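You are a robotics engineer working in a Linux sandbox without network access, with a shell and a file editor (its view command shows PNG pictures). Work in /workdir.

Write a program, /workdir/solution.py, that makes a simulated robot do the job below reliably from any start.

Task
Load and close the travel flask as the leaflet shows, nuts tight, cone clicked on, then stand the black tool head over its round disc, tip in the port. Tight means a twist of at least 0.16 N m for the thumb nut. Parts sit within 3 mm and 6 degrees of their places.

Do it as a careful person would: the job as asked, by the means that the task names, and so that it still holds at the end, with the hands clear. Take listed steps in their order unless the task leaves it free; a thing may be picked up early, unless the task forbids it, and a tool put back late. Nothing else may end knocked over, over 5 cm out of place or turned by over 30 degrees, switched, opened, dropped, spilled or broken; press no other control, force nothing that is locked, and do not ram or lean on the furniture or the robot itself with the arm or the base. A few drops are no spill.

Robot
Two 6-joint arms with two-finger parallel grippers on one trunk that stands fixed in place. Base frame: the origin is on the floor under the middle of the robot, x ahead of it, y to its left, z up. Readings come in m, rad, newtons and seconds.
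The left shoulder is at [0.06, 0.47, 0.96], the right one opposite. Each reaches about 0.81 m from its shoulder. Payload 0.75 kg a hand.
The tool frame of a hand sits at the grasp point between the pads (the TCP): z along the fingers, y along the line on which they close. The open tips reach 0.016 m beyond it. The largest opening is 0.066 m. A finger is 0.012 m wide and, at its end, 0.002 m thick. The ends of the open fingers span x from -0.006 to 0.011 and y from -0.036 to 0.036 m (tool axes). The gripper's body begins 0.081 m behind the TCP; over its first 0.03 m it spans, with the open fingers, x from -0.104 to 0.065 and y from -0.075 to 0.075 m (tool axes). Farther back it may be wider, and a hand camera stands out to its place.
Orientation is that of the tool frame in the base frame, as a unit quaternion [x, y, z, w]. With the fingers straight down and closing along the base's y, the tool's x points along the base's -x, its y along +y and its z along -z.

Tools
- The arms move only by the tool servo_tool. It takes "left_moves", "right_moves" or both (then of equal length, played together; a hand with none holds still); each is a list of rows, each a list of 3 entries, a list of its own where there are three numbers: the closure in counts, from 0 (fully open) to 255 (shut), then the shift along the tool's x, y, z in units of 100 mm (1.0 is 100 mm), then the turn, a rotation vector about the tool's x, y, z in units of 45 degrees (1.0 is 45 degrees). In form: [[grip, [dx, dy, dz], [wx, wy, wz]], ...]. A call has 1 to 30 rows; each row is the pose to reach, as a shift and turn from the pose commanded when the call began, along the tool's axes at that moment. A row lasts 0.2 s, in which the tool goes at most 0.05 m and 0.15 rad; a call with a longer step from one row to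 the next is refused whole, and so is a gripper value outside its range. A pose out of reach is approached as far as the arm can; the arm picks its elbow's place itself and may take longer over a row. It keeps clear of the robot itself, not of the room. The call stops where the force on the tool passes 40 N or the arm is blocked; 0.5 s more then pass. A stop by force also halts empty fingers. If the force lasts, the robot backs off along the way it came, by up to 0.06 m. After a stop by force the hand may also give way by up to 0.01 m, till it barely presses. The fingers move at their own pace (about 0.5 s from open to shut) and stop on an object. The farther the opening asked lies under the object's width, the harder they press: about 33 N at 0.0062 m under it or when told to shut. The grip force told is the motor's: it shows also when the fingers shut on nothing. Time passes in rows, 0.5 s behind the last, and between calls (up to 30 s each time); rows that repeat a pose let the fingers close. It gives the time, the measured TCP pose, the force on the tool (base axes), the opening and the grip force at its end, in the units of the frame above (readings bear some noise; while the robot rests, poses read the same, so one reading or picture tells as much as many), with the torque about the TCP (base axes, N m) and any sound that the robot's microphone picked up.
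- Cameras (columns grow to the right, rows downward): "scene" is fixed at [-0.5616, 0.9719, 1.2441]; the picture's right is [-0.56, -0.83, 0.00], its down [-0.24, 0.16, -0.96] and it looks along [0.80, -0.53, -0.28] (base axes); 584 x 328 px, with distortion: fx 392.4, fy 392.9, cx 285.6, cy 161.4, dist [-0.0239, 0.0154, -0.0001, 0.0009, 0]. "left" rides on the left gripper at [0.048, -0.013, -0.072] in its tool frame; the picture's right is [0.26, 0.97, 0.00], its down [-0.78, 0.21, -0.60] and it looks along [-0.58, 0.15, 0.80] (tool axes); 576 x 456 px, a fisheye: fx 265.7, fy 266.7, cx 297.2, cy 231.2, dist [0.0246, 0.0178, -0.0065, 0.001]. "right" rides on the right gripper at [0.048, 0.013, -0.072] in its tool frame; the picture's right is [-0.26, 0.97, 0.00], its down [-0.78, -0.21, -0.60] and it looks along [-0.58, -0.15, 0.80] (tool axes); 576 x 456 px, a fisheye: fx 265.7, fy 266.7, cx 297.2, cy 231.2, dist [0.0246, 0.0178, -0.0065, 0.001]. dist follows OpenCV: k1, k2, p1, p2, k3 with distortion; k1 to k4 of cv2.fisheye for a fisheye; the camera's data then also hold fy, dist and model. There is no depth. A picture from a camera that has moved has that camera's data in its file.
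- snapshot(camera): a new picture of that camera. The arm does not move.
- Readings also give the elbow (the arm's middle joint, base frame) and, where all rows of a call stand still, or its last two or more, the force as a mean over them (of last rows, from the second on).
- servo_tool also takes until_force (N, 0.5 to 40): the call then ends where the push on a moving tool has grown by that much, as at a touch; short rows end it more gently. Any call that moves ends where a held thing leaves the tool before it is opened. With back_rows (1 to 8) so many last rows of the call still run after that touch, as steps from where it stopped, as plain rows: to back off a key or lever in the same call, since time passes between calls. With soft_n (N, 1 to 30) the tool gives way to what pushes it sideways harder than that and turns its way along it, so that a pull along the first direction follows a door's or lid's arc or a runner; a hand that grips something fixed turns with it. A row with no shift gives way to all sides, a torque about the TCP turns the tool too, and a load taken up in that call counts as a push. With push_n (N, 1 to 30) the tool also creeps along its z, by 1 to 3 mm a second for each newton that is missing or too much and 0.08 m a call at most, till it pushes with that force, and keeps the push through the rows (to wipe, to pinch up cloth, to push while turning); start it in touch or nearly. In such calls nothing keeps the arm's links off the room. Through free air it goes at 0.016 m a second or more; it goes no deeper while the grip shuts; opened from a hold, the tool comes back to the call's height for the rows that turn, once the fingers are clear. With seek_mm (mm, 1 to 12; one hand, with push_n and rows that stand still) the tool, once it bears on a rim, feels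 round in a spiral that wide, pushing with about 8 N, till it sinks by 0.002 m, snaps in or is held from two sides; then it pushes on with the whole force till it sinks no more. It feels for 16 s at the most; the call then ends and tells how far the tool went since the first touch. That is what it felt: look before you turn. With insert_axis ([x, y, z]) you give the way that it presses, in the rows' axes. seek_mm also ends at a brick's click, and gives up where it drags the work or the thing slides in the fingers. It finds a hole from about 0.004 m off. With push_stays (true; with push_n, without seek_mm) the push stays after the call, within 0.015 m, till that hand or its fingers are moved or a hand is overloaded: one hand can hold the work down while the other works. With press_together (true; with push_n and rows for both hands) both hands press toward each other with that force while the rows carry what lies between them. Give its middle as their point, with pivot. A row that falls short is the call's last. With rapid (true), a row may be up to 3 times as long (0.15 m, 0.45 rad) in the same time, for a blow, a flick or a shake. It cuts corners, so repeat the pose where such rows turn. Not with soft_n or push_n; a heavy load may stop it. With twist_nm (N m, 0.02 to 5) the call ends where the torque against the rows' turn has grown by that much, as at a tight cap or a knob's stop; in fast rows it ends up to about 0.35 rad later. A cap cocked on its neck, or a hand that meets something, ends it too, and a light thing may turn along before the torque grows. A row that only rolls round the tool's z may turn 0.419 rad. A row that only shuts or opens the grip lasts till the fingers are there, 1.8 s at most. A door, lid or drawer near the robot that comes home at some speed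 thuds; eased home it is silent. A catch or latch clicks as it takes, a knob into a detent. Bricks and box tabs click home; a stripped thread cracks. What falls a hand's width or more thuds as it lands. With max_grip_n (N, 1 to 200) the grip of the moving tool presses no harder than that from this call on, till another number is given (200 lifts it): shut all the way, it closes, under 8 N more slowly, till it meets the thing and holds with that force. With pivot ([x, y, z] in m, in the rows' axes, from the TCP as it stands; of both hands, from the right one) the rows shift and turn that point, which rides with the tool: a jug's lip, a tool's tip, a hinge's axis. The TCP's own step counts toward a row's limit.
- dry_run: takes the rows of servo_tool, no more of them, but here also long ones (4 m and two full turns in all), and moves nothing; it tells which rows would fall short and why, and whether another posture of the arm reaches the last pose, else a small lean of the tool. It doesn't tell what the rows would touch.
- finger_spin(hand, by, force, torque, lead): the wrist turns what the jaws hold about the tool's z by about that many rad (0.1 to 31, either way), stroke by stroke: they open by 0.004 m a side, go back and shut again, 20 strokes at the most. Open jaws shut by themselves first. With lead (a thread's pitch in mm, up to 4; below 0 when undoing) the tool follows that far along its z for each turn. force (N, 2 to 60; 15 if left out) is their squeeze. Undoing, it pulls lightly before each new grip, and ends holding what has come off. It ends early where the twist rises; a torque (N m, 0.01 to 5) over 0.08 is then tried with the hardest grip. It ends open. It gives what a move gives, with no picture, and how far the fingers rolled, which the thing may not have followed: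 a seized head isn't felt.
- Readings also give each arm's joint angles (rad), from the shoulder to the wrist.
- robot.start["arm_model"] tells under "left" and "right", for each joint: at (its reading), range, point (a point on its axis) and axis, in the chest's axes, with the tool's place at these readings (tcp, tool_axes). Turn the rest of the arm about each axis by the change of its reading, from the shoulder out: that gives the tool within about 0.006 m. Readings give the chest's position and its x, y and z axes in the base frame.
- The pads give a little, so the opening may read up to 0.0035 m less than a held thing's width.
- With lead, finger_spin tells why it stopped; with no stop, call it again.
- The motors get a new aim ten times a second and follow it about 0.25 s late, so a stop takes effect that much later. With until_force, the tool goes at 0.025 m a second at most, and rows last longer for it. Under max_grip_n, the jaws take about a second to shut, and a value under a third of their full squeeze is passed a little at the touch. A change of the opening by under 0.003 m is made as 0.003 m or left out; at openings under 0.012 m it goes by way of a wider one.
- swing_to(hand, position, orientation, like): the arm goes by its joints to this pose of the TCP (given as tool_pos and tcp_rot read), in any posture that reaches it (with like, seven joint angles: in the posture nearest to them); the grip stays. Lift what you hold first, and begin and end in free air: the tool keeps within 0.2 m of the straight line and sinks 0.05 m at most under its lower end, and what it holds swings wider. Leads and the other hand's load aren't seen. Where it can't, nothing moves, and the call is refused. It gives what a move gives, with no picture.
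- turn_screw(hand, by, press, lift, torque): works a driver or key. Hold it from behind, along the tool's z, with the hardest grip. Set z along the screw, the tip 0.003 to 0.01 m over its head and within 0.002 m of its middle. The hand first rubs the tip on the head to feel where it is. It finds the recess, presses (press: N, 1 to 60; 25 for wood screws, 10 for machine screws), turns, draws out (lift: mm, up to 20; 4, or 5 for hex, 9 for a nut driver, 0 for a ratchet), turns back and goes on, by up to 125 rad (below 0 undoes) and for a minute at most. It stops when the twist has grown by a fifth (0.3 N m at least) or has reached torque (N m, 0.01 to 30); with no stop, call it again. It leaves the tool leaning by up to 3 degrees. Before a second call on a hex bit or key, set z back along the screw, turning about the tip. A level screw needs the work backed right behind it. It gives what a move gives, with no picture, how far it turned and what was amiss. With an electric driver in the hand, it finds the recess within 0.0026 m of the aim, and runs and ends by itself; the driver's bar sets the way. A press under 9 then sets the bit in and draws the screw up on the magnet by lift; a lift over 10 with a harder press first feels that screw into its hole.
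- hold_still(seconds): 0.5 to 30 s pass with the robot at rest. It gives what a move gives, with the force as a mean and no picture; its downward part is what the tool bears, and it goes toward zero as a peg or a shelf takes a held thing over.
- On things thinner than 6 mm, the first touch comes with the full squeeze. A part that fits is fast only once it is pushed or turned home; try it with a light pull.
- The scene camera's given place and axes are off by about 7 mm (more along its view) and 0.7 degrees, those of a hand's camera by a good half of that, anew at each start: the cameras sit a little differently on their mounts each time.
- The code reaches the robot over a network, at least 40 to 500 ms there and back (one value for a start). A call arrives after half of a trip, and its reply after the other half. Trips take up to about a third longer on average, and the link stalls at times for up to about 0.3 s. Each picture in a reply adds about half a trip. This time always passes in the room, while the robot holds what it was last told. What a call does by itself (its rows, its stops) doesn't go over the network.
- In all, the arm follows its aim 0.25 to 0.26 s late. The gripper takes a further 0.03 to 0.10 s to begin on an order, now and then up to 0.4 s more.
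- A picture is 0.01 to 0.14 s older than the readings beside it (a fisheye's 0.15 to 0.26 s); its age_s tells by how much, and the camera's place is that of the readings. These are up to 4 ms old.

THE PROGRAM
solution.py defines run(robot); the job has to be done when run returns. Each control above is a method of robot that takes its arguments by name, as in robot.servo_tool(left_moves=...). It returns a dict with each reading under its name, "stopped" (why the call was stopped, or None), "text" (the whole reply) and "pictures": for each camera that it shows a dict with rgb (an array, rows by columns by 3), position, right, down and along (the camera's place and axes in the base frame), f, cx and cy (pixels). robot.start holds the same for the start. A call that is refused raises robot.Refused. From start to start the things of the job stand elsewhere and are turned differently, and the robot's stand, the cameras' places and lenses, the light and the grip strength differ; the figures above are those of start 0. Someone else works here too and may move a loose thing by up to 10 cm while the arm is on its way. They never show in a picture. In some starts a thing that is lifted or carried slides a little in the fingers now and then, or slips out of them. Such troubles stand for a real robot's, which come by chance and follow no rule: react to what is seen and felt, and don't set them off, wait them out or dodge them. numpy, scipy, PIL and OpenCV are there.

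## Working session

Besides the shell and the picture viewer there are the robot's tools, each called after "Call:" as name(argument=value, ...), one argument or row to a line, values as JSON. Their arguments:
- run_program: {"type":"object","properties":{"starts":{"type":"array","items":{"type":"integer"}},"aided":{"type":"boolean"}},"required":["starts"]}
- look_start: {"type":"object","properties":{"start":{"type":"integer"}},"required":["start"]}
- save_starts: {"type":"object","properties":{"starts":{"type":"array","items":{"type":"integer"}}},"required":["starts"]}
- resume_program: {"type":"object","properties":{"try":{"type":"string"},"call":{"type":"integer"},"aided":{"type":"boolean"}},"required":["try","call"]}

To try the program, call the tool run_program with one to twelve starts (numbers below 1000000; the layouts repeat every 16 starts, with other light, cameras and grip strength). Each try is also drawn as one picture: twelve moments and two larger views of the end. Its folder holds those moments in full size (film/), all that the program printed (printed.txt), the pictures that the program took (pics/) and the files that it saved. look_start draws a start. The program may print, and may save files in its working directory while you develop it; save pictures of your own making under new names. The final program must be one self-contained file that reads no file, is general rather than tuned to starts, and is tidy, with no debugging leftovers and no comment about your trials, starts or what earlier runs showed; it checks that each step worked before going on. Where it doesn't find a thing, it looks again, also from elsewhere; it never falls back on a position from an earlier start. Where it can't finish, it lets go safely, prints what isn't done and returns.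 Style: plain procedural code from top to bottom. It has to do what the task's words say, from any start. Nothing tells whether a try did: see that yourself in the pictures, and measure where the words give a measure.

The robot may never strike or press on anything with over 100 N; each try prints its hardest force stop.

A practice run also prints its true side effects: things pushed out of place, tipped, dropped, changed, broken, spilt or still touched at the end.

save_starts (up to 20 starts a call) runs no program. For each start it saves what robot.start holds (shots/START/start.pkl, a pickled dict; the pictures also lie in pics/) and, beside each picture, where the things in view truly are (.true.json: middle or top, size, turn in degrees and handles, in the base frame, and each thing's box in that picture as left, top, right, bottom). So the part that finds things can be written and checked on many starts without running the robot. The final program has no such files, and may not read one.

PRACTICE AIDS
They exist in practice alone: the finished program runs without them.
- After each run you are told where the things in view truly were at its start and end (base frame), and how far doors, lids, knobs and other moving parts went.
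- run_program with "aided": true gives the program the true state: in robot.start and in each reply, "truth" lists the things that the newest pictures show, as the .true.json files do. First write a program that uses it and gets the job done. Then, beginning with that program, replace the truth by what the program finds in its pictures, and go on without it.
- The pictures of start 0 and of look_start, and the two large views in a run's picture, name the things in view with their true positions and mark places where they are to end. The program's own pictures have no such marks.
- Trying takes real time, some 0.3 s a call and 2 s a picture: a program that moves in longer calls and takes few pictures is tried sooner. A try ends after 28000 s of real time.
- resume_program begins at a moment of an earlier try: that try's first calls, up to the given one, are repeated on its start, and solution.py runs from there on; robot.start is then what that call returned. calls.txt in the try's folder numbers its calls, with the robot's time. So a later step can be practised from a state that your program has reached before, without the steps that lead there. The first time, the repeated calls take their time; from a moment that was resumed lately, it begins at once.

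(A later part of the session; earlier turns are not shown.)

```bash
cd /workdir && cat src/a_geometry.py src/b_shapes.py src/c_arm.py
```

```text
"""Load and close the travel flask, then stand the tool head in its port.

All poses are 4 x 4 matrices in the frame of the work: its origin lies on the top of the
board under the middle of the flask, x points away from the robot and z up. Each hand
finds its own place in that frame from the edges of board and flask in its pictures.
"""
from types import SimpleNamespace as Record

import cv2
import numpy as np
from scipy.spatial.transform import Rotation

MM, DEG = 1e-3, np.pi / 180
X, Y, Z = 0, 1, 2
UP = np.array([0.0, 0.0, 1.0])

cell = Record()


def note(*words):
    pass


class Trouble(Exception):
    """A step cannot be done."""


# ---------------------------------------------------------------- geometry

def frame(rotation=np.eye(3), position=(0, 0, 0)):
    rotation, position = np.asarray(rotation, float), np.asarray(position, float)
    T = np.zeros(np.broadcast_shapes(rotation.shape[:-2], position.shape[:-1]) + (4, 4))
    T[..., :3, :3], T[..., :3, 3], T[..., 3, 3] = rotation, position, 1
    return T


def shift(x=0, y=0, z=0):
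    return frame(position=np.stack(np.broadcast_arrays(x, y, z), -1))


def turn(axis, angle):
    i, j = (axis + 1) % 3, (axis + 2) % 3
    T = frame(position=np.zeros(np.shape(angle) + (3,)))
    T[..., i, i] = T[..., j, j] = np.cos(angle)
    T[..., j, i] = np.sin(angle)
    T[..., i, j] = -T[..., j, i]
    return T


def nudge(step):
    """The pose change for a shift and a rotation vector, six numbers in all."""
    step = np.array(step, float)
    return frame(Rotation.from_rotvec(step[..., 3:]).as_matrix(), step[..., :3])


def gap(A, B):
    """The six numbers that nudge pose A to pose B."""
    T = inverse(A) @ B
    return np.concatenate([T[..., :3, 3], Rotation.from_matrix(T[..., :3, :3]).as_rotvec()], -1)


def inverse(T):
    back = np.swapaxes(T[..., :3, :3], -1, -2)
    return frame(back, -(back @ T[..., :3, 3:])[..., 0])


def apply(T, points):
    return np.asarray(points) @ np.swapaxes(T[..., :3, :3], -1, -2) + T[..., None, :3, 3]


def length(v):
    return np.linalg.norm(v, axis=-1)


def unit(v):
    return v / (length(v)[..., None] + 1e-12)


def lean(T):
    """The angle between a pose's z axis and the vertical."""
    return np.arccos(np.clip(T[..., 2, 2], -1, 1))


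def tipped(T, axis):
    """Pose T turned about its origin, the shortest way, till its z runs along the axis."""
    about = np.cross(T[:3, 2], axis)
    angle = np.arctan2(length(about), T[:3, 2] @ axis)
    return frame(Rotation.from_rotvec(unit(about) * angle).as_matrix() @ T[:3, :3], T[:3, 3])


def between(A, B, share):
    """Poses on the straight way from A to B."""
    return A @ nudge(np.multiply.outer(share, gap(A, B)))


def circle(radius, z, count, x=0, y=0):
    """Points on a level circle, each with its tangent."""
    a = np.arange(count) * 2 * np.pi / count
    return np.c_[x + radius * np.cos(a), y + radius * np.sin(a), z + 0 * a, -np.sin(a), np.cos(a), 0 * a]


def line(start, end, count):
    """Points on a straight line, each with its tangent."""
    start, end = np.array(start, float), np.array(end, float)
    share = (np.arange(count)[:, None] + 0.5) / count
    return np.c_[start + (end - start) * share, np.tile(unit(end - start), (count, 1))]


def apply_to_curve(T, curve):
    return np.c_[apply(T, curve[:, :3]), curve[:, 3:] @ T[:3, :3].T]


def spread(shifts, turns):
    """A pose covariance from standard deviations in mm and degrees."""
    return np.diag(np.r_[np.ones(3) * shifts * MM, np.ones(3) * turns * DEG] ** 2)
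# ---------------------------------------------------------------- shapes of the things

CELL_SIZE, HALO = 0.5 * MM, 60 * MM
BENCH, FLANGE, FLOOR, STUD_TOP, STUD_OFFSET = -8 * MM, 88 * MM, 36 * MM, 112 * MM, 83.1 * MM
LID_TOP, RECESS, DISC_TOP = 12 * MM, 6 * MM, 8 * MM
RING_OFFSET = 36 * MM
BOARD = np.array([[-108.6, -379.1], [108.6, 328.5]]) * MM
BENCH_TOP = np.array([[-150, -560], [250, 350]]) * MM

# Boxes that the hands stay out of: bench, board, console, leaflet stand, lamps, dewar, pegs.
FURNITURE = np.array([
    [[-152, -1200, -300], [900, 900, -8]],
    [[-110, -380, -9], [110, 330, 0]],
    [[255, -700, -9], [900, 900, 190]],
    [[-152, 365, -9], [900, 900, 190]],
    [[152, -440, -9], [255, -368, 170]],
    [[100, -600, -9], [255, -448, 170]],
    [[-200, -1200, -9], [900, -640, 190]],
    [[-51, -280, -1], [-45, -274, 8]],
    [[-75, -228, -1], [-69, -222, 8]],
]) * MM


def solid(profile, rims, sides):
    """A turned body from its (radius, height) profile in mm.

    rims and sides name the corners and stretches of the profile that show as edges.
    """
    profile = np.array(profile, float) * MM
    radius, height = profile.max(0)
    filled = np.zeros((round((height + 2 * HALO) / CELL_SIZE), round((radius + HALO) / CELL_SIZE)), np.uint8)
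    cv2.fillPoly(filled, [np.round((profile + [0, HALO]) / CELL_SIZE * 16).astype(np.int32)], 1, shift=4)
    outside, inside = (cv2.distanceTransform(image, cv2.DIST_L2, 5) for image in (1 - filled, filled))
    field = np.where(filled, 1 - inside, outside) * CELL_SIZE
    skin = []
    for a, b in zip(profile, np.roll(profile, -1, 0)):
        for r, z in np.linspace(a, b, int(length(b - a) / (14 * MM)) + 1, endpoint=False):
            skin.append(circle(r, z, int(np.clip(r / (0.9 * MM), 1, 32)))[:, :3])
    return Record(profile=profile, rims=rims, sides=sides, radius=radius, height=height, field=field,
                  skin=np.vstack(skin), middle=shift(z=height / 2), size=np.hypot(radius, height / 2),
                  holes=np.zeros((0, 6)), bare=None)


PUCK = solid([(0, 0), (24.5, 0), (24.8, 1.5), (24.75, 16.1), (6.1, 16.1), (6.1, 44.1), (0, 44.1)], [2, 3, 5], [2, 4])
NUT = solid([(2.6, 0), (7, 0), (7, 5.3), (12, 5.3), (11.8, 15.3), (2.6, 15.3)], [0, 1, 3, 4, 5], [1, 3])
CONE = solid([(13, 0), (26.5, 0), (26.9, 0.6), (26.9, 3), (18.8, 27.6), (8.7, 27.8), (6.2, 25), (6.2, 12), (13, 12)],
             [2, 4, 5, 6], [3])
DISC = solid([(7.1, 0), (55, 0), (55, 8.2), (13, 8.2), (13, 19.7), (7.1, 19.8)], [2, 4, 5], [3])
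LID = solid([(48, 0), (96.5, 0), (96.5, 11), (96.1, 11.7), (58.5, 12), (56.5, 10), (56.5, 6.2), (47.8, 6.2)],
            [0, 3, 7], [])
LID.holes = np.vstack([circle(2.55 * MM, LID_TOP, 16, y=y) for y in (-STUD_OFFSET, STUD_OFFSET)])
# Circles within which a part does not show its colour.
CONE.bare, LID.bare = (18.8 * MM, 27.6 * MM), (48 * MM, RECESS)
TOOL = solid([(0, 0), (4.8, 0), (4.8, 45), (15, 45), (15, 138), (20, 138), (20, 152), (28.2, 152),
              (28.2, 185), (0, 185)], [1, 3, 5, 7, 8], [1, 3, 5, 7])
FLASK = solid([(0, 0), (80, 0), (80, 50), (98, 50), (98, 87), (96.8, 88.2), (68.4, 88.4), (68, 87), (68, 36),
               (0, 36)], [], [])
STUD = solid([(0, 0), (2.5, 0), (2.5, 24), (0, 24)], [], [])

# How a loose part may lie: lean in degrees, in how many directions, and the odds of it.
PUCK.postures = [(0, 1, 1), (18, 6, 0.85), (90, 10, 0.5), (122, 10, 0.5)]
NUT.postures = [(0, 1, 1), (45, 8, 0.7), (90, 8, 0.7), (180, 1, 0.6), (135, 8, 0.4)]
CONE.postures = [(0, 1, 1), (16, 6, 0.7), (180, 1, 0.5), (108, 10, 0.4)]
DISC.postures = LID.postures = [(0, 1, 1)]
TOOL.postures = [(83, 48, 1)]
for shape_, tries_, wobble_, weight_ in ((PUCK, 12, 8, .6), (NUT, 40, 12, .2), (CONE, 14, 7, .3), (DISC, 3, 3, .6), (LID, 3, 2, 1.5), (TOOL, 10, 3, 2)):
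    shape_.tries, shape_.wobble, shape_.weight = tries_, wobble_, weight_
for shape_ in (PUCK, NUT, CONE, DISC):
    shape_.play = (1.2, 0.5, 0.6), (0.7, 3, 0.1)
LID.play, TOOL.play = ((1.5, 1.5, 0.5), (0.4, 0.4, 1.5)), ((2, 0.5, 2), (1, 4, 0.1))
RING = solid([(25.4, 0), (29, 0), (29, 7.2), (25.4, 7.2)], [2, 3], [])
PEGS = [(solid([(0, 0), (2.5, 0), (2.5, 8), (0, 8)], [], []), shift(x * MM, y * MM)) for x, y in ((-48, -277), (-72, -225))]
FIXTURES = [(FLASK, np.eye(4)), (STUD, shift(0, -STUD_OFFSET, FLANGE)), (STUD, shift(0, STUD_OFFSET, FLANGE))]


def distance(shape, T, points):
    """How far points lie outside a body at pose T; 0 or less within it."""
    local = (points - T[:3, 3]) @ T[:3, :3]
    rows = np.clip((local[..., 2] + HALO) / CELL_SIZE + 0.5, 0, shape.field.shape[0] - 1)
    columns = np.minimum(np.hypot(local[..., 0], local[..., 1]) / CELL_SIZE + 0.5, shape.field.shape[1] - 1)
    return shape.field[rows.astype(int), columns.astype(int)]


def screened(shape, T, eye, points):
    """Which points a body at pose T hides from the eye."""
    way = unit(eye - points)
    to_middle = (T @ shape.middle)[:3, 3] - points
    along = (to_middle * way).sum(1)
    half = np.sqrt(np.maximum(shape.size ** 2 - (to_middle ** 2).sum(1) + along ** 2, 0))
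    near, far = np.maximum(along - half, 0.7 * MM), np.minimum(along + half, length(eye - points))
    hidden = far > near
    depth = near[hidden, None] + (far - near)[hidden, None] * np.linspace(0, 1, 60) ** 1.5
    hidden[hidden] = (distance(shape, T, points[hidden, None] + way[hidden, None] * depth[..., None]) < 0).any(1)
    return hidden


def outline(shape, T, eye):
    """The edges of a body at pose T that face the eye, as points with tangents."""
    local = apply(inverse(T), [eye])[0]
    curves = [shape.holes]
    for r, z in shape.profile[shape.rims]:
        curves.append(circle(r, z, int(np.clip(r / (0.45 * MM), 14, 90))))
    for i in shape.sides:
        (r0, z0), (r1, z1) = shape.profile[i:i + 2]
        cosine = (r0 + (local[2] - z0) * (r1 - r0) / (z1 - z0)) / (length(local[:2]) + 1e-9)
        if abs(cosine) < 0.93:
            for a in np.arctan2(local[1], local[0]) + np.arccos(cosine) * np.array([-1, 1]):
                curves.append(line((r0 * np.cos(a), r0 * np.sin(a), z0), (r1 * np.cos(a), r1 * np.sin(a), z1),
                                   int(3 + abs(z1 - z0) / (4 * MM))))
    curve = apply_to_curve(T, np.vstack(curves))
    return curve[~screened(shape, T, eye, curve[:, :3])]


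def ground(points):
    """The height of the board or the bench under points."""
    on_board = ((points[..., :2] > BOARD[0]) & (points[..., :2] < BOARD[1])).all(-1)
    return np.where(on_board, 0, BENCH)


# A finger in cross sections, in mm: z, its span in x, and its span outward from the grip.
# FINGER has some room to spare, FINGER_SEEN is what the camera sees of it.
FINGER = np.array([(16, -4, 9, 0, 2.5), (10, -6, 11, 0, 4.5), (3, -9, 12, 0, 8), (-5, -12, 14, 0, 11),
                   (-14, -15, 16, 0, 15), (-25, -19, 19, 0, 20), (-37, -23, 23, 0, 24), (-50, -27, 27, 0, 27),
                   (-68, -22, 22, 0, 30)]) * MM
FINGER_SEEN = np.array([(16, -1.4, 7, 0, 2.3), (14, -2.3, 8.5, 0.1, 3.2), (-5, -9.2, 12.4, 2, 11.3),
                        (-25, -16.4, 16.4, 4, 19.8), (-37, -20.8, 22.5, 5.1, 27), (-50, -26, 27, 6.4, 31),
                        (-68, -24, 22, 7, 45)]) * MM
PAD_MIDDLE, FINGER_TIP, FULL_OPENING = 2.5 * MM, 16 * MM, 66 * MM


def box_skin(low, high):
    """Points on the faces of a box given in mm."""
    counts = [int((b - a) / 22) + 2 for a, b in zip(low, high)]
    grid = np.stack(np.meshgrid(*map(np.linspace, low, high, counts)), -1).reshape(-1, 3)
    return grid[((grid == low) | (grid == high)).any(1)] * MM


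# The gripper's rail, its two cameras and the wrist.
PALM = np.vstack([box_skin((-32, -75, -102), (20, 75, -70)), box_skin((36, -28, -90), (65, 28, -64)),
                  box_skin((-108, -22, -138), (-50, 22, -88)), box_skin((-32, -42, -200), (32, 42, -135))[::2]])


def finger_points(opening, sections=FINGER):
    """Points round the cross sections of both fingers: finger, section, point, xyz."""
    z, low, high, inner, outer = sections.T[..., None]
    across, out = np.array([[0, 0.5, 1, 1, 0.5, 0], [0, 0, 0, 1, 1, 1]])
    one = np.stack(np.broadcast_arrays(low + (high - low) * across, opening / 2 + inner + (outer - inner) * out, z), -1)
    return np.stack([one, one * [1, -1, 1]])


def finger_edges(opening):
    """The edges of the fingers that their hand's camera sees."""
    one = np.vstack([line((8.25, 2.72, 15), (16.41, 19.68, -25), 20), line((-21.72, 5.47, -40), (-2.32, 0.16, 14), 30),
                     line((-1.2, -0.1, 16), (6.2, -0.05, 16), 6)])
    one[:, :3] = one[:, :3] * MM + [0, opening / 2, 0]
    return np.vstack([one, one * [1, -1, 1, -1, 1, -1]])
# ---------------------------------------------------------------- model of an arm

ELBOW_OFFSET, UPPER_ARM, FOREARM, HAND = 0.05955, 0.3, 0.3, 0.1997
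LOWEST = np.array([-1.7, -1.0, 0.56, -1.9, 0.3, -2.99])
HIGHEST = np.array([1.7, 1.15, 2.8, 1.9, 2.12, 2.99])
SAG = np.array([0, 2.45, 2.45, 8, 8, 0]) * 1e-3
SLACK = np.array([4, 10.5, 7.5, 2.5, 2.5, 5]) * 1e-3

# What an arm learns about itself from its pictures: where its shoulder stands, the offsets of its
# joint readings, how its joints yield to weight, the error left near the present pose, and how
# its camera sits.
BASE, OFFSET, YIELD, LOCAL, MOUNT = (slice(i, i + 6) for i in range(0, 30, 6))
DOUBT = np.r_[[12 * MM] * 2, 6 * MM, [0.4 * DEG] * 2, 2 * DEG,
              np.array([1.2, 1.2, 1.5, 2, 1.5, 3]) * DEG,
              np.array([0.01, 0.08, 0.3, 0.8, 0.8, 0.01]) * DEG,
              [0.8 * MM] * 3, [0.2 * DEG] * 3,
              [4 * MM] * 3, [0.3 * DEG] * 3]


def links(q):
    """The poses of elbow, wrist and tool as seen from the shoulder, for joint angles q."""
    q = np.moveaxis(np.asarray(q), -1, 0)
    elbow = turn(Z, q[0]) @ turn(Y, q[1]) @ shift(ELBOW_OFFSET, 0, UPPER_ARM)
    wrist = elbow @ turn(Y, q[2]) @ shift(z=FOREARM) @ turn(Z, q[3])
    return elbow, wrist, wrist @ turn(Y, q[4]) @ turn(Z, q[5]) @ shift(z=HAND)


def forward(q):
    return links(q)[2]


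def backward(T):
    """The joint angles for a tool pose as seen from the shoulder; straight if it is too far."""
    wrist = T[..., :3, 3] - HAND * T[..., :3, 2]
    upper, crank = np.hypot(ELBOW_OFFSET, UPPER_ARM), np.arctan2(ELBOW_OFFSET, UPPER_ARM)
    bend = np.arccos(np.clip((length(wrist) ** 2 - upper ** 2 - FOREARM ** 2) / (2 * upper * FOREARM), -1, 1))
    waist = np.arctan2(wrist[..., 1], wrist[..., 0])
    shoulder = (np.arctan2(length(wrist[..., :2]), wrist[..., 2]) - crank
                - np.arctan2(FOREARM * np.sin(bend), upper + FOREARM * np.cos(bend)))
    rest = turn(Y, -shoulder - bend - crank) @ turn(Z, -waist) @ T
    return np.stack([waist, shoulder, bend + crank, np.arctan2(rest[..., 1, 2], rest[..., 0, 2]), lean(rest),
                     np.arctan2(rest[..., 2, 1], -rest[..., 2, 0])], -1)


def joint_axes(q):
    """For each joint a point on its axis and the axis' direction."""
    elbow, wrist, tool = links(q)
    at_elbow, at_wrist = elbow[..., :3, 3], wrist[..., :3, 3]
    points = np.stack([0 * at_elbow, 0 * at_elbow, at_elbow, at_wrist, at_wrist, at_wrist], -2)
    axes = np.stack([0 * at_elbow + UP, elbow[..., :3, 1], elbow[..., :3, 1], wrist[..., :3, 2], wrist[..., :3, 1],
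                     tool[..., :3, 2]], -2)
    return points, axes


def torques(q, point, force):
    """The torque about each joint of a force that acts at a point of the hand."""
    points, axes = joint_axes(q)
    return (np.cross(point[..., None, :] - points, force) * axes).sum(-1)


def weight(q):
    """The torque of the arm's own weight about each joint."""
    elbow, wrist, tool = (T[..., :3, 3] for T in links(q))
    return (torques(q, elbow / 2, -7.8 * UP) * (np.arange(6) < 2)
            + torques(q, (elbow + wrist) / 2, -7.8 * UP) * (np.arange(6) < 3)
            + torques(q, (wrist + tool) / 2, -8.8 * UP))


def tool_pose(arm, q=None, state=None):
    """Where the tool truly is when the joints read q."""
    q = arm.q if q is None else q
    state = arm.state if state is None else state
    true = q + state[..., OFFSET] + state[..., YIELD] * weight(q)
    return arm.base @ nudge(state[..., BASE]) @ forward(true) @ nudge(state[..., LOCAL])


def camera_pose(arm, q=None, state=None):
    state = arm.state if state is None else state
    return tool_pose(arm, q, state) @ arm.mount @ nudge(state[..., MOUNT])


def joints_for(arm, T):
    """What the joints read when the tool truly is at pose T."""
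    true = backward(inverse(arm.base @ nudge(arm.state[BASE])) @ T @ inverse(nudge(arm.state[LOCAL])))
    q = true - arm.state[OFFSET]
    return q - arm.state[YIELD] * weight(q)


def in_reach(q):
    return ((q > LOWEST) & (q < HIGHEST)).all(-1)


def take_readings(reply):
    """Keep each arm's readings; the tool's position refines the coarsely rounded joint angles."""
    for arm in cell.arms:
        q = np.array(reply[arm.name + "_joint angles"])[[0, 1, 3, 4, 5, 6]] * arm.signs
        tool = forward(q)[:3, 3]
        slope = torques(q, np.tile(tool, (3, 1)), np.eye(3)[:, None])
        miss = np.array(reply[arm.name + "_tool_pos"]) - arm.shoulder - tool
        arm.q = q + slope.T @ np.linalg.solve(slope @ slope.T + 0.2 ** 2 * np.eye(3), miss)
        arm.opening = reply[arm.name + "_width"]
        arm.force = np.array(reply.get(arm.name + "_mean force", reply[arm.name + "_wrist_force"]))


def new_arm(name, side):
    right, along = np.array([0.2563 * side, 0.9666, 0]), np.array([-0.5768, 0.153 * side, 0.8024])
    axes = Rotation.from_matrix(np.c_[right, np.cross(along, right), along]).as_matrix()
    shoulder = np.array([0.06, 0.47 * side, 0.96])
    return Record(name=name, side=side, shoulder=shoulder, signs=np.array([-side, 1, 1, -side, 1, -side]),
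                  base=frame(position=shoulder), mount=frame(axes, (0.0484, -0.013 * side, -0.0723)),
                  state=np.zeros(30), doubt=np.diag(DOUBT ** 2), looked_from=None, parked=False, grip=0, part=None,
                  aim=None, aim_known=False,
                  board_colour=np.array([150, 160, 175]))
```

```bash
cd /workdir && cat src/d_vision.py src/e_parts.py
```

```text
# ---------------------------------------------------------------- pictures

def new_view(arm, picture):
    rgb = np.asarray(picture["rgb"])
    return Record(arm=arm, q=arm.q, opening=arm.opening, rgb=rgb, camera=camera_pose(arm),
                  image=cv2.GaussianBlur(np.sqrt(rgb.astype(np.float32) / 255), (0, 0), 0.7),
                  focal=np.array([picture["f"], picture["fy"]]), centre=np.array([picture["cx"], picture["cy"]]),
                  lens=np.r_[picture["dist"][::-1], 1], free=np.ones(rgb.shape[:2], np.uint8))


def project(view, points):
    """The pixels at which points appear in a fisheye picture."""
    local = (points - view.camera[:3, 3]) @ view.camera[:3, :3]
    off = length(local[..., :2]) + 1e-12
    angle = np.minimum(np.arctan2(off, local[..., 2]), 1.6)
    return local[..., :2] * (angle * np.polyval(view.lens, angle ** 2) / off)[..., None] * view.focal + view.centre


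def sample(image, pixels):
    """An image's values at a table of pixels; 0 outside it."""
    table = np.atleast_2d(pixels[..., 0]), np.atleast_2d(pixels[..., 1])
    values = cv2.remap(image, *(t.astype(np.float32) for t in table), cv2.INTER_LINEAR)
    return values.reshape(pixels.shape[:-1] + image.shape[2:])


def mask_fingers(view):
    """Mark the pixels that show the room: within the lens' circle and not behind a finger."""
    free = np.zeros_like(view.free)
    cv2.circle(free, (round(view.centre[0]), round(view.centre[1])), round(1.12 * view.focal[0]), 1, -1)
    free[:3] = free[round(view.centre[1] + 0.55 * view.focal[1]):] = free[:, :3] = free[:, -3:] = 0
    tool = view.camera @ inverse(view.arm.mount @ nudge(view.arm.state[MOUNT]))
    for finger in project(view, apply(tool, finger_points(view.opening, FINGER_SEEN))):
        for a, b in zip(finger, finger[1:]):
            cv2.fillConvexPoly(free, cv2.convexHull(np.round(np.r_[a, b]).astype(np.int32)), 0)
    view.free = cv2.erode(free, np.ones((5, 5), np.uint8))


def bodies(without=()):
    """Shape and pose of the flask and of all parts whose places are known."""
    return FIXTURES + [(part.shape, pose_of(part)) for part in cell.parts
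                       if part.pose is not None and not any(part is other for other in without)]


def pose_of(part):
    return tool_pose(part.arm) @ part.in_hand if part.arm else part.pose


def visible(view, points, screens):
    seen = sample(view.free, project(view, points)) > 0
    for shape, T in screens:
        seen[seen] = ~screened(shape, T, view.camera[:3, 3], points[seen])
    return seen


def edge_strengths(view, curve, pivot, cover, dark_side):
    """Scan the picture across a curve.

    Returns the strength of the edges at half-pixel steps, and how far each point of the curve
    moves along its scan when the pivot is nudged.
    """
    points = curve[:, :3]
    pixels = project(view, points)
    along = unit(project(view, points + 1e-4 * curve[:, 3:]) - pixels)
    across = along[:, ::-1] * [1, -1]
    pull = np.stack([((project(view, points + 1e-4 * axis) - pixels) * across).sum(1) for axis in np.eye(3)], 1) / 1e-4
    slope = np.c_[pull @ pivot[:3, :3], np.cross(points - pivot[:3, 3], pull) @ pivot[:3, :3]]
    scan = pixels[:, None] + across[:, None] * (np.arange(-2 * cover, 2 * cover + 1) / 2)[:, None]
    shade = sum(sample(view.image, scan + k * along[:, None]) for k in (-1, 0, 1)) / 3
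    change = np.gradient(shade, 0.5, axis=1)
    strength = np.maximum(change.sum(2), 0) / np.sqrt(3) if dark_side else length(change)
    return strength * sample(view.free, scan), slope


def search_step(strength, slope, start, covariance, rng):
    """The nudge that lays the most points on edges, by ever narrower random sampling."""
    cover = strength.shape[1] // 2
    merit = (strength / (strength + 0.025)).astype(np.float32)
    rows, stiffness = np.arange(len(merit)), np.linalg.inv(covariance)
    mean, scatter = np.zeros(6), covariance
    for _ in range(7):
        blur = np.clip(0.45 * np.sqrt(((slope @ scatter) * slope).sum(1).mean()), 1.5, 9)
        steps = mean + rng.standard_normal((1000, 6)) @ np.linalg.cholesky(scatter).T
        columns = np.clip(steps @ (2 * slope.T) + cover + 0.5, 0, 2 * cover).astype(int)
        score = cv2.GaussianBlur(merit, (0, 1), blur)[rows, columns].mean(1)
        score -= 0.002 * (((start + steps) @ stiffness) * (start + steps)).sum(1)
        best = steps[np.argsort(-score)[:35]]
        mean, scatter = best.mean(0), 1.4 * np.cov(best.T) + 1e-6 * covariance
    return mean


def nearest_edges(strength, window):
    """For each scan the offset, in pixels, and the strength of the best edge near its middle."""
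    offsets = (np.arange(strength.shape[1]) - strength.shape[1] // 2) / 2
    before, middle, after = strength[:, :-2], strength[:, 1:-1], strength[:, 2:]
    peaks = middle * (middle >= before) * (middle > after)
    best = np.arange(len(peaks)), np.argmax(peaks * np.exp(-0.5 * (offsets[1:-1] / window) ** 2), 1)
    a, b, c = before[best], middle[best], after[best]
    return offsets[1:-1][best[1]] + 0.5 * np.clip(0.5 * (a - c) / (a - 2 * b + c - 1e-9), -1, 1), peaks[best]


def fit(edges, views, guess, covariance, dark_side=False, seed=0):
    """Move a body from a guessed pose till its edges lie on edges in the pictures.

    edges(T, view) gives the curve that the body shows at pose T. The result tells the pose, how
    firmly the pictures fix it, how many points were in view and what share of them found an edge.
    With a seed the search begins at a random pose round the guess.
    """
    rng, stiffness = np.random.default_rng(seed), np.linalg.inv(covariance)
    T = guess @ nudge(rng.multivariate_normal(np.zeros(6), covariance) * 0.8 * (seed > 0))
    result = Record(pose=guess, firmness=np.zeros((6, 6)), count=0, support=0.0)
    for search, window in ((1, 0), (0.12, 0), (0, 2), (0, 1.3), (0, 1), (0, 1)):
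        curves = [(view, edges(T, view)) for view in views]
        scans = [edge_strengths(view, curve, T, 50 if search else 4, dark_side) for view, curve in curves if len(curve)]
        if sum(len(slope) for _, slope in scans) < 12:
            return result
        strength, slope = (np.vstack(column) for column in zip(*scans))
        if search:
            few = slice(None, None, len(slope) // 260 + 1)
            T = T @ nudge(search_step(strength[few], slope[few], gap(guess, T) * search ** 0.5, covariance * search, rng))
            continue
        offset, peak = nearest_edges(strength, window)
        sharp, step = np.clip(peak / 0.008 - 0.7, 0, 1), np.zeros(6)
        for _ in range(4):
            trust = sharp / (1 + ((offset - slope @ step) / window) ** 2) ** 2
            firmness = slope.T @ (slope * trust[:, None])
            step = np.linalg.solve(firmness + stiffness, slope.T @ (trust * offset) - stiffness @ gap(guess, T))
        T = T @ nudge(step)
    return Record(pose=T, firmness=firmness, count=len(slope), support=trust.mean())


def learn(arm, predict, measured, firmness):
    """Kalman update of an arm's state from a fitted camera pose; predict maps states to that pose."""
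    for _ in range(3):
        now = predict(arm.state)
        slope = gap(now, predict(arm.state + 1e-5 * np.eye(30))).T / 1e-5
        covariance = slope @ arm.doubt @ slope.T
        gain = arm.doubt @ slope.T @ np.linalg.inv(covariance)
        arm.state = arm.state + gain @ gap(now, measured)
    left = np.linalg.inv(np.linalg.inv(covariance) + firmness)
    arm.doubt = arm.doubt - gain @ (covariance - left) @ gain.T


def calibrate_mount(arm, views):
    """Find how the camera sits on the hand from the outlines of the fingers."""
    for view in views:
        view.camera = arm.mount
    found = fit(lambda T, view: apply_to_curve(T @ inverse(arm.mount), finger_edges(view.opening)),
                views, arm.mount, np.diag(DOUBT[MOUNT] ** 2), dark_side=True)
    if found.support < 0.5:
        return False
    learn(arm, lambda state: arm.mount @ nudge(state[..., MOUNT]), arm.mount @ inverse(found.pose) @ arm.mount,
          found.firmness * 4)
    return True


(X0, Y0), (X1, Y1) = BOARD
LANDMARKS = np.vstack([line((X0, Y0, 0), (X0, Y1, 0), 110), line((X1, Y0, 0), (X1, Y1, 0), 110),
                       line((X0, Y0, 0), (X1, Y0, 0), 40), line((X0, Y1, 0), (X1, Y1, 0), 40),
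                       circle(96.8 * MM, 88.3 * MM, 130), circle(68.4 * MM, 88.9 * MM, 60)])


def localise(view):
    """Find the camera's pose from the edges of board and flask, and let the arm learn from it."""
    arm = view.arm
    if arm.looked_from is not None:
        kept = np.ones(30)
        kept[LOCAL] = np.exp(-length((view.q - arm.looked_from) * [4, 4, 4, 2, 2, 1]) - 0.05)
        arm.state = arm.state * kept
        arm.doubt = arm.doubt * np.outer(kept, kept) + np.diag((1 - kept ** 2) * DOUBT ** 2)
    arm.looked_from = view.q
    view.camera = guess = camera_pose(arm, view.q)
    mask_fingers(view)
    slope = gap(guess, camera_pose(arm, view.q, arm.state + 1e-5 * np.eye(30))).T / 1e-5
    screens = bodies()

    def edges(T, view):
        moved = apply_to_curve(T @ inverse(guess), LANDMARKS)
        seen = Record(**{**vars(view), "camera": guess @ inverse(T) @ guess})
        return moved[visible(seen, LANDMARKS[:, :3], screens)]

    covariance = slope @ arm.doubt @ slope.T
    found = fit(edges, [view], guess, covariance)
    unsure = covariance[:3, :3].trace() > (5 * MM) ** 2
    for seed in range(1, 16 if unsure else 5 if found.support < 0.55 else 1):
        found = max(found, fit(edges, [view], guess, covariance, seed=seed), key=lambda each: each.support)
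    view.support = found.support
    view.localised = found.support > 0.4 and found.count > 30
    if view.localised:
        learn(arm, lambda state: camera_pose(arm, view.q, state), guess @ inverse(found.pose) @ guess, found.firmness)
        view.camera = camera_pose(arm, view.q)
    return view.localised


def level_grid(low, high, z, step):
    x, y = np.meshgrid(np.arange(low[0], high[0], step), np.arange(low[1], high[1], step), indexing="ij")
    return np.stack([x, y, np.full_like(x, z)], -1)


def ring_response(image, radii, step):
    """For each cell of a top view, how much of circles with these radii round it runs along edges."""
    dx, dy = (cv2.Sobel(image, cv2.CV_32F, *order) / 8 for order in ((0, 1), (1, 0)))
    power = (dx ** 2 + dy ** 2).sum(2)
    scale = np.sqrt(power) / (np.sqrt(power) + 0.03) / (power + 1e-9)
    half = int(max(radii) / step) + 4
    x, y = np.mgrid[-half:half + 1, -half:half + 1] * step
    band = sum(np.exp(-0.5 * ((np.hypot(x, y) - r) / (0.6 * step + 0.015 * r)) ** 2) for r in radii)
    band, angle = band / band.sum(), 2 * np.arctan2(y, x)
    return (cv2.filter2D((dx ** 2 - dy ** 2).sum(2) * scale, -1, band * np.cos(angle))
            + cv2.filter2D(2 * (dx * dy).sum(2) * scale, -1, band * np.sin(angle)))


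def spot_flask(view):
    """Where a picture shows the flask's two rims, as a point in the frame of the view's camera pose."""
    step = 2 * MM
    grid = level_grid((0.15, -0.4), (0.8, 0.6), BOARD_HEIGHT + FLANGE, step)
    response = ring_response(sample(view.image, project(view, grid)), (68 * MM, 97 * MM), step)
    return grid[np.unravel_index(response.argmax(), response.shape)] - FLANGE * UP, response.max()


BOARD_HEIGHT = 0.808
# ---------------------------------------------------------------- finding the parts

HUES = {"teal": (186, 22, 0.3), "purple": (266, 22, 0.25), "orange": (23, 16, 0.4), "brass": (42, 14, 0.25)}


def ramp(value, low, high):
    return np.clip((value - low) / (high - low), 0, 1)


def balance_colours(view):
    """Keep hue, saturation and brightness of a picture, judged against the grey-blue of the board."""
    points = level_grid(BOARD[0] + 8 * MM, BOARD[1] - 8 * MM, 0, 15 * MM).reshape(-1, 3)
    points = points[visible(view, points, bodies())]
    if len(points) > 25:
        view.arm.board_colour = np.median(sample(view.rgb, project(view, points)), 0)
    balanced = cv2.GaussianBlur(view.rgb, (3, 3), 0) * [0.84, 0.91, 1.0] / view.arm.board_colour
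    view.hsv = cv2.cvtColor(balanced.astype(np.float32), cv2.COLOR_RGB2HSV)
    view.glare = view.rgb.min(2) > 245


def likeness(view, colour):
    """How much each pixel looks like a part's colour."""
    hue, saturation, value = cv2.split(view.hsv)
    white = np.maximum(ramp(value, 1.03, 1.2), view.glare) * ramp(saturation, 0.32, 0.22)
    if colour == "white":
        return white
    if colour == "black":
        return ramp(value, 0.72, 0.58) * ramp(saturation, 0.33, 0.22)
    middle, width, least = HUES[colour]
    tinted = ramp(abs(hue - middle), 1.3 * width, 0.7 * width) * ramp(saturation, 0.6 * least, least)
    return np.maximum(tinted, 0.7 * white) if colour == "brass" else tinted


def silhouette(view, shape, T):
    mask = np.zeros_like(view.free)
    rims = [project(view, apply(T, circle(r, z, 32)[:, :3])) for r, z in shape.profile]
    for a, b, (_, rise) in zip(rims, rims[1:], np.diff(shape.profile, axis=0)):
        if rise > 0:
            cv2.fillConvexPoly(mask, cv2.convexHull(np.round(np.r_[a, b] * 16).astype(np.int32)), 1, shift=4)
    return mask


def prospect(view, part):
    """A view readied for one part: where its colour shows, and which pixels other things take up."""
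    others = bodies([part])
    free = view.free.copy()
    for shape, T in others[len(FIXTURES):] + others[:1]:
        if part.pose is None or not screened(shape, T, pose_of(part)[:3, 3] * 2 - view.camera[:3, 3],
                                             view.camera[None, :3, 3]).any():
            free &= 1 - silhouette(view, shape, T)
    return Record(**vars(view), like=likeness(view, part.colour), open=free, others=others)


def colour_match(view, shape, T):
    """The share of the part's colour within its silhouette, less that just outside, and the pixels seen."""
    inside = silhouette(view, shape, T)
    reach = 2 * int(4 * MM * view.focal[0] / length((T @ shape.middle)[:3, 3] - view.camera[:3, 3])) + 3
    around = (cv2.dilate(inside, np.ones((reach, reach), np.uint8)) - inside) & view.open
    if shape.bare:
        bare = np.zeros_like(inside)
        cv2.fillPoly(bare, [np.round(project(view, apply(T, circle(*shape.bare, 24)[:, :3]))).astype(np.int32)], 1)
        inside, around = inside & (1 - bare), around | bare & view.open
    inside &= view.free
    return cv2.mean(view.like, inside)[0] - cv2.mean(view.like, around)[0], inside.sum()


def fit_part(part, views, guess, shifts, turns):
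    """Fit a part to pictures from a guess that is good to so many mm and degrees, and rate the fit."""
    shape, back = part.shape, inverse(part.shape.middle)

    def edges(T, view):
        curve = outline(shape, T @ back, view.camera[:3, 3])
        return curve[visible(view, curve[:, :3], view.others)]

    found = fit(edges, views, guess @ shape.middle, spread(shifts, turns))
    found.pose = found.pose @ back
    matches, areas = np.array([colour_match(view, shape, found.pose) for view in views]).T
    found.colour = matches @ areas / (areas.sum() + 1)
    found.score = found.support + found.colour
    return found


def hover_gap(part, T):
    """How far a part at pose T floats over whatever is under it."""
    skin = apply(T, part.shape.skin)
    return min([(skin[:, 2] - ground(skin)).min()] + [distance(*body, skin).min() for body in bodies([part])])


def postures(part):
    """The ways in which a part may lie, each a turn of its upright pose, with their odds."""
    for tilt, headings, odds in part.shape.postures:
        for heading in np.arange(headings) * 2 * np.pi / headings:
            yield turn(Z, heading) @ turn(Y, tilt * DEG) @ turn(Z, -heading), odds


def resting(shape, posture, point):
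    """The pose of a body that rests in a posture with its middle over a point."""
    T = shift(point[0], point[1]) @ posture @ inverse(shape.middle)
    skin = apply(T, shape.skin)
    return shift(z=(ground(skin) - skin[:, 2]).max()) @ T


def guesses(part, views, low, high):
    """Poses, best first, at which a part's footprint covers a patch of its colour."""
    step, shape = 2 * MM, part.shape
    grid = level_grid(low, high, min(0.7 * shape.height, 16 * MM), step)
    pixels = [project(view, grid) for view in views]
    weights = [sample(view.open, at) / length(grid - view.camera[:3, 3]) ** 4 for view, at in zip(views, pixels)]
    colour = sum(sample(view.like, at) * w for view, at, w in zip(views, pixels, weights)) / (sum(weights) + 1)
    half = int(1.5 * shape.size / step) + 2
    column = level_grid([-half * step] * 2, [(half + 0.5) * step] * 2, 0, step)
    found = []
    for posture, odds in postures(part):
        T = posture @ inverse(shape.middle)
        inside = np.any([distance(shape, T, column + z * UP) <= 0 for z in (-12 * MM, -4 * MM, 0, 4 * MM)], 0)
        around = cv2.dilate(inside.astype(np.uint8), np.ones((11, 11), np.uint8)) > cv2.dilate(
            inside.astype(np.uint8), np.ones((3, 3), np.uint8))
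        response = cv2.filter2D(colour, -1, inside / inside.sum() - 0.8 * around / around.sum(),
                                borderType=cv2.BORDER_CONSTANT)
        for _ in range(3):
            at = np.unravel_index(response.argmax(), response.shape)
            if response[at] > 0.12:
                found.append((response[at] * odds, resting(shape, posture, grid[at]), odds))
            response[length(grid - grid[at]) < 1.3 * shape.radius] = 0
    return [guess[1:] for guess in sorted(found, key=lambda guess: -guess[0])]


def best_views(views, shape, T, count):
    """The views that show most of a body, and nearest."""
    skin = apply(T, shape.skin[::3])
    worth = np.array([visible(view, skin, view.others).mean() ** 2 / length(skin.mean(0) - view.camera[:3, 3])
                      for view in views])
    return [views[i] for i in np.argsort(-worth)[:count] if worth[i] >= 0.4 * worth.max()]


def detect(part, views, low=BENCH_TOP[0], high=BENCH_TOP[1]):
    """Search pictures for a loose part within a rectangle; the best fit, or None."""
    views, best = [prospect(view, part) for view in views], None
    for guess, odds in guesses(part, views, low, high)[:part.shape.tries]:
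        found = fit_part(part, best_views(views, part.shape, guess, 3), guess, 5, (part.shape.wobble,) * 2 + (0.1,))
        found.score -= 0.1 * ramp(abs(hover_gap(part, found.pose)), 2 * MM, 12 * MM) * 3 + 0.15 * (1 - odds)
        if best is None or found.score > best.score:
            best = found
    return best
```

```bash
cd /workdir && cat src/f_plan.py src/g_motion.py
```

```text
# ---------------------------------------------------------------- planning

BACK_OFF, HOP_COST = 45 * MM, 1.2
ROUND = turn(Z, np.arange(24) * 15 * DEG)
MARGINS = np.r_[np.tile(np.repeat(np.interp(FINGER[:, 0], (-0.05, 0.01), (4 * MM, 0.8 * MM)), 6), 2),
                np.full(len(PALM), 4 * MM)]


def pinch(height, lowest, pitch, middle=PAD_MIDDLE):
    """The hand's pose on a turned part, gripping across its axis with the tips no lower than lowest.

    With a positive pitch the hand leans so that its camera is raised.
    """
    beyond = (height - lowest - 6.5 * MM * abs(np.sin(pitch))) / max(abs(np.cos(pitch)), 0.2)
    return shift(z=height) @ turn(Y, np.pi + pitch) @ shift(-middle, 0, np.clip(beyond, 3 * MM, 11 * MM) - FINGER_TIP)


def allow_grips(shape, width, room, grips, spins=ROUND):
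    """Give a shape its grips, each a pose of the hand and a cost, and the turns that leave it alike."""
    shape.width, shape.opening, shape.spins = width * MM, min(width * MM + room * MM, FULL_OPENING), spins
    shape.grips, shape.grip_costs = (np.array(column) for column in zip(*grips))


PITCHES = np.array([-52, -46, -40, -32, -24, -16, -8, 0, 8, 16, 24, 31, 37]) * DEG
allow_grips(PUCK, 12.2, 14, [(pinch(37.5 * MM, 28 * MM, p), 0) for p in PITCHES])
allow_grips(NUT, 24, 12, [(pinch(10.5 * MM, 4 * MM, p, PAD_MIDDLE * (p != 0)), 0) for p in PITCHES])
allow_grips(DISC, 25.8, 14, [(pinch(16 * MM, 10.8 * MM, p), 0) for p in PITCHES])
allow_grips(CONE, 53.5, 13, [(pinch(8 * MM, 2.5 * MM, p), 0) for p in PITCHES])
allow_grips(TOOL, 30, 14, [(pinch(z * MM, 0, side * p * DEG), ((130 - z) / 45) ** 2) for side in (-1, 1)
                           for z, p in ((106, 52), (112, 62), (116, 72), (121, 81), (124, 90), (124, 102),
                                        (124, 114), (124, 126), (100, 102), (100, 114), (100, 126))])
allow_grips(LID, 48.2, 16, [(turn(Z, a * DEG) @ shift(y=side * 72.6 * MM) @ pinch(5 * MM, 1 * MM, p * DEG), 0)
                            for side in (-1, 1) for a in (-32 * side, -48 * side) for p in (-15, 0, 15)], ROUND[::12])


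def room_at(points, without=()):
    """How far points are from the furniture and from all bodies but some parts."""
    low, high = points.reshape(-1, 3).min(0) - HALO / 2, points.reshape(-1, 3).max(0) + HALO / 2
    room = np.full(points.shape[:-1], HALO / 2)
    for corner, opposite in FURNITURE:
        if (corner < high).all() and (opposite > low).all():
            room = np.minimum(room, np.maximum(corner - points, points - opposite).max(-1))
    for shape, T in bodies(without):
        middle = (T @ shape.middle)[:3, 3]
        if length(middle - np.clip(middle, low, high)) < shape.size:
            room = np.minimum(room, distance(shape, T, points))
    return room


def clearance(arm, q, opening, without=(), load=None):
    """How much room the arm has to spare in postures q; load are points of a carried thing."""
    tool = tool_pose(arm, q)
    hand = apply(tool, np.vstack([finger_points(opening).reshape(-1, 3), PALM]))
    elbow, wrist = ((arm.base @ nudge(arm.state[BASE]) @ T)[..., None, :3, 3] for T in links(q + arm.state[OFFSET])[:2])
    forearm = wrist + (elbow - wrist) * np.linspace(0, 0.8, 9)[:, None] - 22 * MM * UP
    spare = np.minimum((room_at(hand, without) - MARGINS).min(-1), room_at(forearm, without).min(-1) - 15 * MM)
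    return spare if load is None else np.minimum(spare, room_at(apply(tool, load), without).min(-1))


def posture_cost(arm, T):
    """How awkward tool poses are: leaning, with a low camera, stretched or near a joint's end."""
    q = joints_for(arm, T)
    camera_height = unit(T[..., :3, :3] @ arm.mount[:3, 3])[..., 2]
    cost = (0.8 * (np.pi - lean(T)) ** 2 + 1.5 * ramp(camera_height, 0.75, -0.25) + 0.6 * ramp(q[..., 2], 0.85, 0.55)
            + 0.4 * ramp(q[..., 4], 0.7, 0.3) + 0.08 * q[..., 3] ** 2 + 0.015 * q[..., 5] ** 2)
    return np.where(in_reach(q), cost, np.inf), q


def working_cost(arm, part, T, rise, least=0):
    """The cost of taking or leaving a part with the hand at poses T; the part moves straight up by rise."""
    cost, q = posture_cost(arm, T)
    for away in (shift(z=rise) @ T, T @ shift(z=-BACK_OFF)):
        beside = joints_for(arm, away)
        cost[~in_reach(beside + [0, 0, 0.08, 0, 0, 0]) & ~in_reach(beside) | (abs(beside - q).max(-1) > 0.7)] = np.inf
    fine = np.isfinite(cost)
    if fine.any():
        spare = clearance(arm, q[fine], part.shape.opening, [part])
        cost[fine] += np.where(spare > least, 0.7 * np.maximum(1 - spare / (5 * MM), 0) ** 2, np.inf)
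    return cost


def grip_table(part, T, rise):
    """For a part at pose T, the cost of each arm, grip and spin."""
    poses = T @ part.shape.spins @ part.shape.grips[:, None]
    return np.array([working_cost(arm, part, poses, rise) for arm in cell.arms]) + part.shape.grip_costs[:, None]


def free_spots(part):
    """Poses on the board in which a part can be put down for a new grip."""
    shape = part.shape
    if shape is TOOL:
        points = level_grid((-0.05, -0.29), (0.06, -0.15), 0, 0.045).reshape(-1, 3)
        ways = [spin @ shift(z=1) @ turn(Y, lean(part.pose)) for spin in ROUND[::3]]
        spots = [resting(shape, frame((tipped(part.pose, way[:3, 2]))[:3, :3]), p) for p in points for way in ways]
    else:
        points = level_grid(BOARD[0] + 14 * MM, (BOARD[1, 0], 0.3 if shape is LID else 0), 0, 0.015).reshape(-1, 3)
        spots = [frame(tipped(part.pose, UP)[:3, :3], p) for p in points]
    others, rated = bodies([part]) + PEGS, []
    for T in spots:
        skin = apply(T, shape.skin)
        room = min(distance(*body, skin).min() for body in others)
        edge = min((skin[:, :2] - BOARD[0]).min(), (BOARD[1] - skin[:, :2]).min())
        if room > 7 * MM and edge > min(0, 14 * MM - 0.8 * shape.radius):
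            rated.append((T, 0.6 * ramp(room, 22 * MM, 5 * MM) + 0.3 * ramp(edge, 10 * MM, -10 * MM)))
    return rated


def plan(part, goal):
    """The next hop of the cheapest way to a goal: arm, hand pose, and where the part goes."""
    take = grip_table(part, part.pose, part.rise)
    put = grip_table(part, goal.pose, goal.rise).min(-1) * goal.weight + goal.grip_costs
    ways = [(take.min(-1) + put, goal.pose)]
    if ways[0][0].min() > take.min() + put.min() + HOP_COST or not np.isfinite(ways[0][0].min()):
        spots = free_spots(part)
        tables = np.array([grip_table(part, T, 30 * MM).min(-1) + cost for T, cost in spots]).reshape((-1,) + put.shape)
        onward = np.minimum(put, (tables + (tables + put).min((1, 2), keepdims=True)).min(0, initial=np.inf) + HOP_COST)
        ways += [(take.min(-1) + table + (table + onward).min() + HOP_COST, T) for table, (T, _) in zip(tables, spots)]
    costs, place = min(ways, key=lambda way: way[0].min())
    if not np.isfinite(costs.min()):
        return None
    side, grip = np.unravel_index(costs.argmin(), costs.shape)
    return Record(arm=cell.arms[side], grip=part.shape.spins[take[side, grip].argmin()] @ part.shape.grips[grip],
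                  place=place, last=place is goal.pose, cost=costs.min())
# ---------------------------------------------------------------- moving

FAST, SLOW, CREEP = 28 * MM, 9 * MM, 2 * MM
SHOULDER = np.eye(6)[1]
PARKED = np.array([0, -0.3, 1.55, 0, 1.75, 0])


def order(name, **arguments):
    reply = getattr(cell.robot, name)(**arguments)
    take_readings(reply)
    return reply


def sag(arm, q):
    """How far the joints give way under the weight of the arm and of what it holds."""
    if not arm.part:
        return SAG * weight(q)
    middle = (forward(q) @ arm.part.in_hand @ arm.part.shape.middle)[:3, 3]
    return SAG * (weight(q) + torques(q, middle, -arm.part.shape.weight * UP))


def lose_aim(arm):
    """The robot has changed the commanded pose by itself, so it can only be guessed."""
    arm.aim, arm.aim_known = arm.q - sag(arm, arm.q), False


def play(arm, aims, **options):
    """Command a row of joint aims. Gives the reason if the robot stopped on the way, else None."""
    for first in range(0, len(aims), 22):
        steps = gap(forward(arm.aim), forward(aims[first:first + 22])) / np.repeat([0.1, 45 * DEG], 3)
        rows = [[arm.grip, step[:3].tolist(), step[3:].tolist()] for step in steps]
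        stopped = order("servo_tool", **{arm.name + "_moves": rows}, **options)["stopped"]
        arm.aim = aims[first:first + 22][-1]
        if stopped or "push_n" in options:
            lose_aim(arm)
        if stopped:
            return stopped
    return None


def densely(vias, count=24):
    vias = np.array(vias)
    return np.vstack([np.linspace(a, b, count, endpoint=False) for a, b in zip(vias, vias[1:])] + [vias[-1]])


def move(arm, vias, pace=FAST, rest=3, **options):
    """Go through joint readings, so far a row. Each joint is led by as much as friction holds it back."""
    path = densely([arm.q, *vias])
    steps = gap(forward(path[:-1]), forward(path[1:]))
    effort = np.r_[0, np.cumsum(np.maximum(length(steps[:, :3]) / pace, length(steps[:, 3:]) / min(0.105, 9 * pace)))]
    share = np.linspace(0, 1, int(1.2 * effort[-1]) + 3)[1:]
    share = share - 0.4 * np.sin(2 * np.pi * share) / (2 * np.pi) * 0.5
    lead = np.clip(arm.aim - arm.q + sag(arm, arm.q), -SLACK, SLACK)
    expected, aims = arm.q, []
    for q in np.stack([np.interp(share * effort[-1], effort, column) for column in path.T], 1):
        moves = abs(q - expected) > 0.6e-3
        lead = np.where(moves, SLACK * np.sign(q - expected), lead)
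        expected = np.where(moves, q, expected)
        aims.append(expected - sag(arm, q) + lead)
    return play(arm, np.array(aims + aims[-1:] * rest), **options)


def glide(arm, *poses, pace=SLOW, **options):
    """Move the tool along straight lines through poses."""
    poses = [tool_pose(arm), *poses]
    way = np.vstack([between(A, B, np.arange(1, 6) / 5) for A, B in zip(poses, poses[1:])])
    return move(arm, joints_for(arm, way), pace, **options)


def steer(arm, T, tolerance, point=np.eye(4), tries=6):
    """Correct the tool's pose till a point of the hand is where it would be at pose T."""
    for attempt in range(tries + 1):
        goal = joints_for(arm, T)
        wrist_off = abs(goal - arm.q)[3:] > [0.012, 0.012, 0.008]
        goal[3:] = np.where(wrist_off, goal[3:], arm.q[3:])
        for _ in range(2):
            near = tool_pose(arm, goal + np.r_[np.zeros((1, 6)), 1e-5 * np.eye(6)[:3]]) @ point
            goal[:3] += np.linalg.solve((near[1:, :3, 3] - near[0, :3, 3]).T / 1e-5, (T @ point - near[0])[:3, 3])
        miss = (tool_pose(arm) @ point - T @ point)[:3, 3]
        if attempt == tries or (length(miss * [1, 1, 0.5]) < tolerance and not wrist_off.any()):
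            return length(miss[:2])
        move(arm, [goal], SLOW)


def set_opening(arm, opening):
    grip = int(np.clip(255 * (1 - opening / FULL_OPENING), 0, 255))
    if grip != arm.grip:
        arm.grip = grip
        play(arm, np.array([arm.aim] * 3))


def route(arm, goal):
    """The lowest free way to a posture: up at the shoulder, across, and down again."""
    part = arm.part
    load = apply(part.in_hand, part.shape.skin) if part else None
    best = None
    lifts = [(a, b) for a in np.arange(7) * 0.07 for b in np.arange(7) * 0.07]
    for first, second in sorted(lifts, key=lambda lift: sum(lift) + 0.3 * max(lift)):
        vias = [arm.q - first * SHOULDER, goal - second * SHOULDER, goal]
        path = np.vstack([densely([arm.q, vias[0]], 3), densely(vias[:2], 22), densely(vias[1:], 3)])
        spare = clearance(arm, path, arm.opening, [part], load)
        tips = tool_pose(arm, path)[:, :3, 3]
        from_ends = length(tips - tips[0]), length(tips - tips[-1])
        wanted = np.minimum(np.minimum(spare[0] + 0.3 * from_ends[0], spare[-1] + 0.3 * from_ends[1]), 14 * MM)
        lack = max((wanted - spare).max(), (min(tips[0, 2], tips[-1, 2], 70 * MM) - tips[:, 2]).max())
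        if best is None or lack < best[0]:
            best = lack, vias
        if lack < 2 * MM:
            break
    return best[1]


def swing(arm, q):
    """Go to a posture by the robot's own way, after which the commanded pose is known."""
    aim = q - sag(arm, q)
    T = frame(position=arm.shoulder) @ forward(aim)
    stopped = order("swing_to", hand=arm.name, position=T[:3, 3].tolist(),
                    orientation=Rotation.from_matrix(T[:3, :3]).as_quat().tolist(),
                    like=np.insert(aim * arm.signs, 2, 0).tolist())["stopped"]
    arm.aim, arm.aim_known = aim, not stopped


def go(arm, q):
    """Take an arm to a posture through free air."""
    if not arm.aim_known:
        swing(arm, arm.q)
    return move(arm, route(arm, q))


def park(arm):
    if not arm.parked:
        go(arm, PARKED)
        arm.parked = True


def travel(arm, T):
    """Take a hand to a pose through free air, with the other one out of the way."""
    for other in cell.arms:
        if other is not arm:
            park(other)
    arm.parked = False
    return go(arm, joints_for(arm, T))
```

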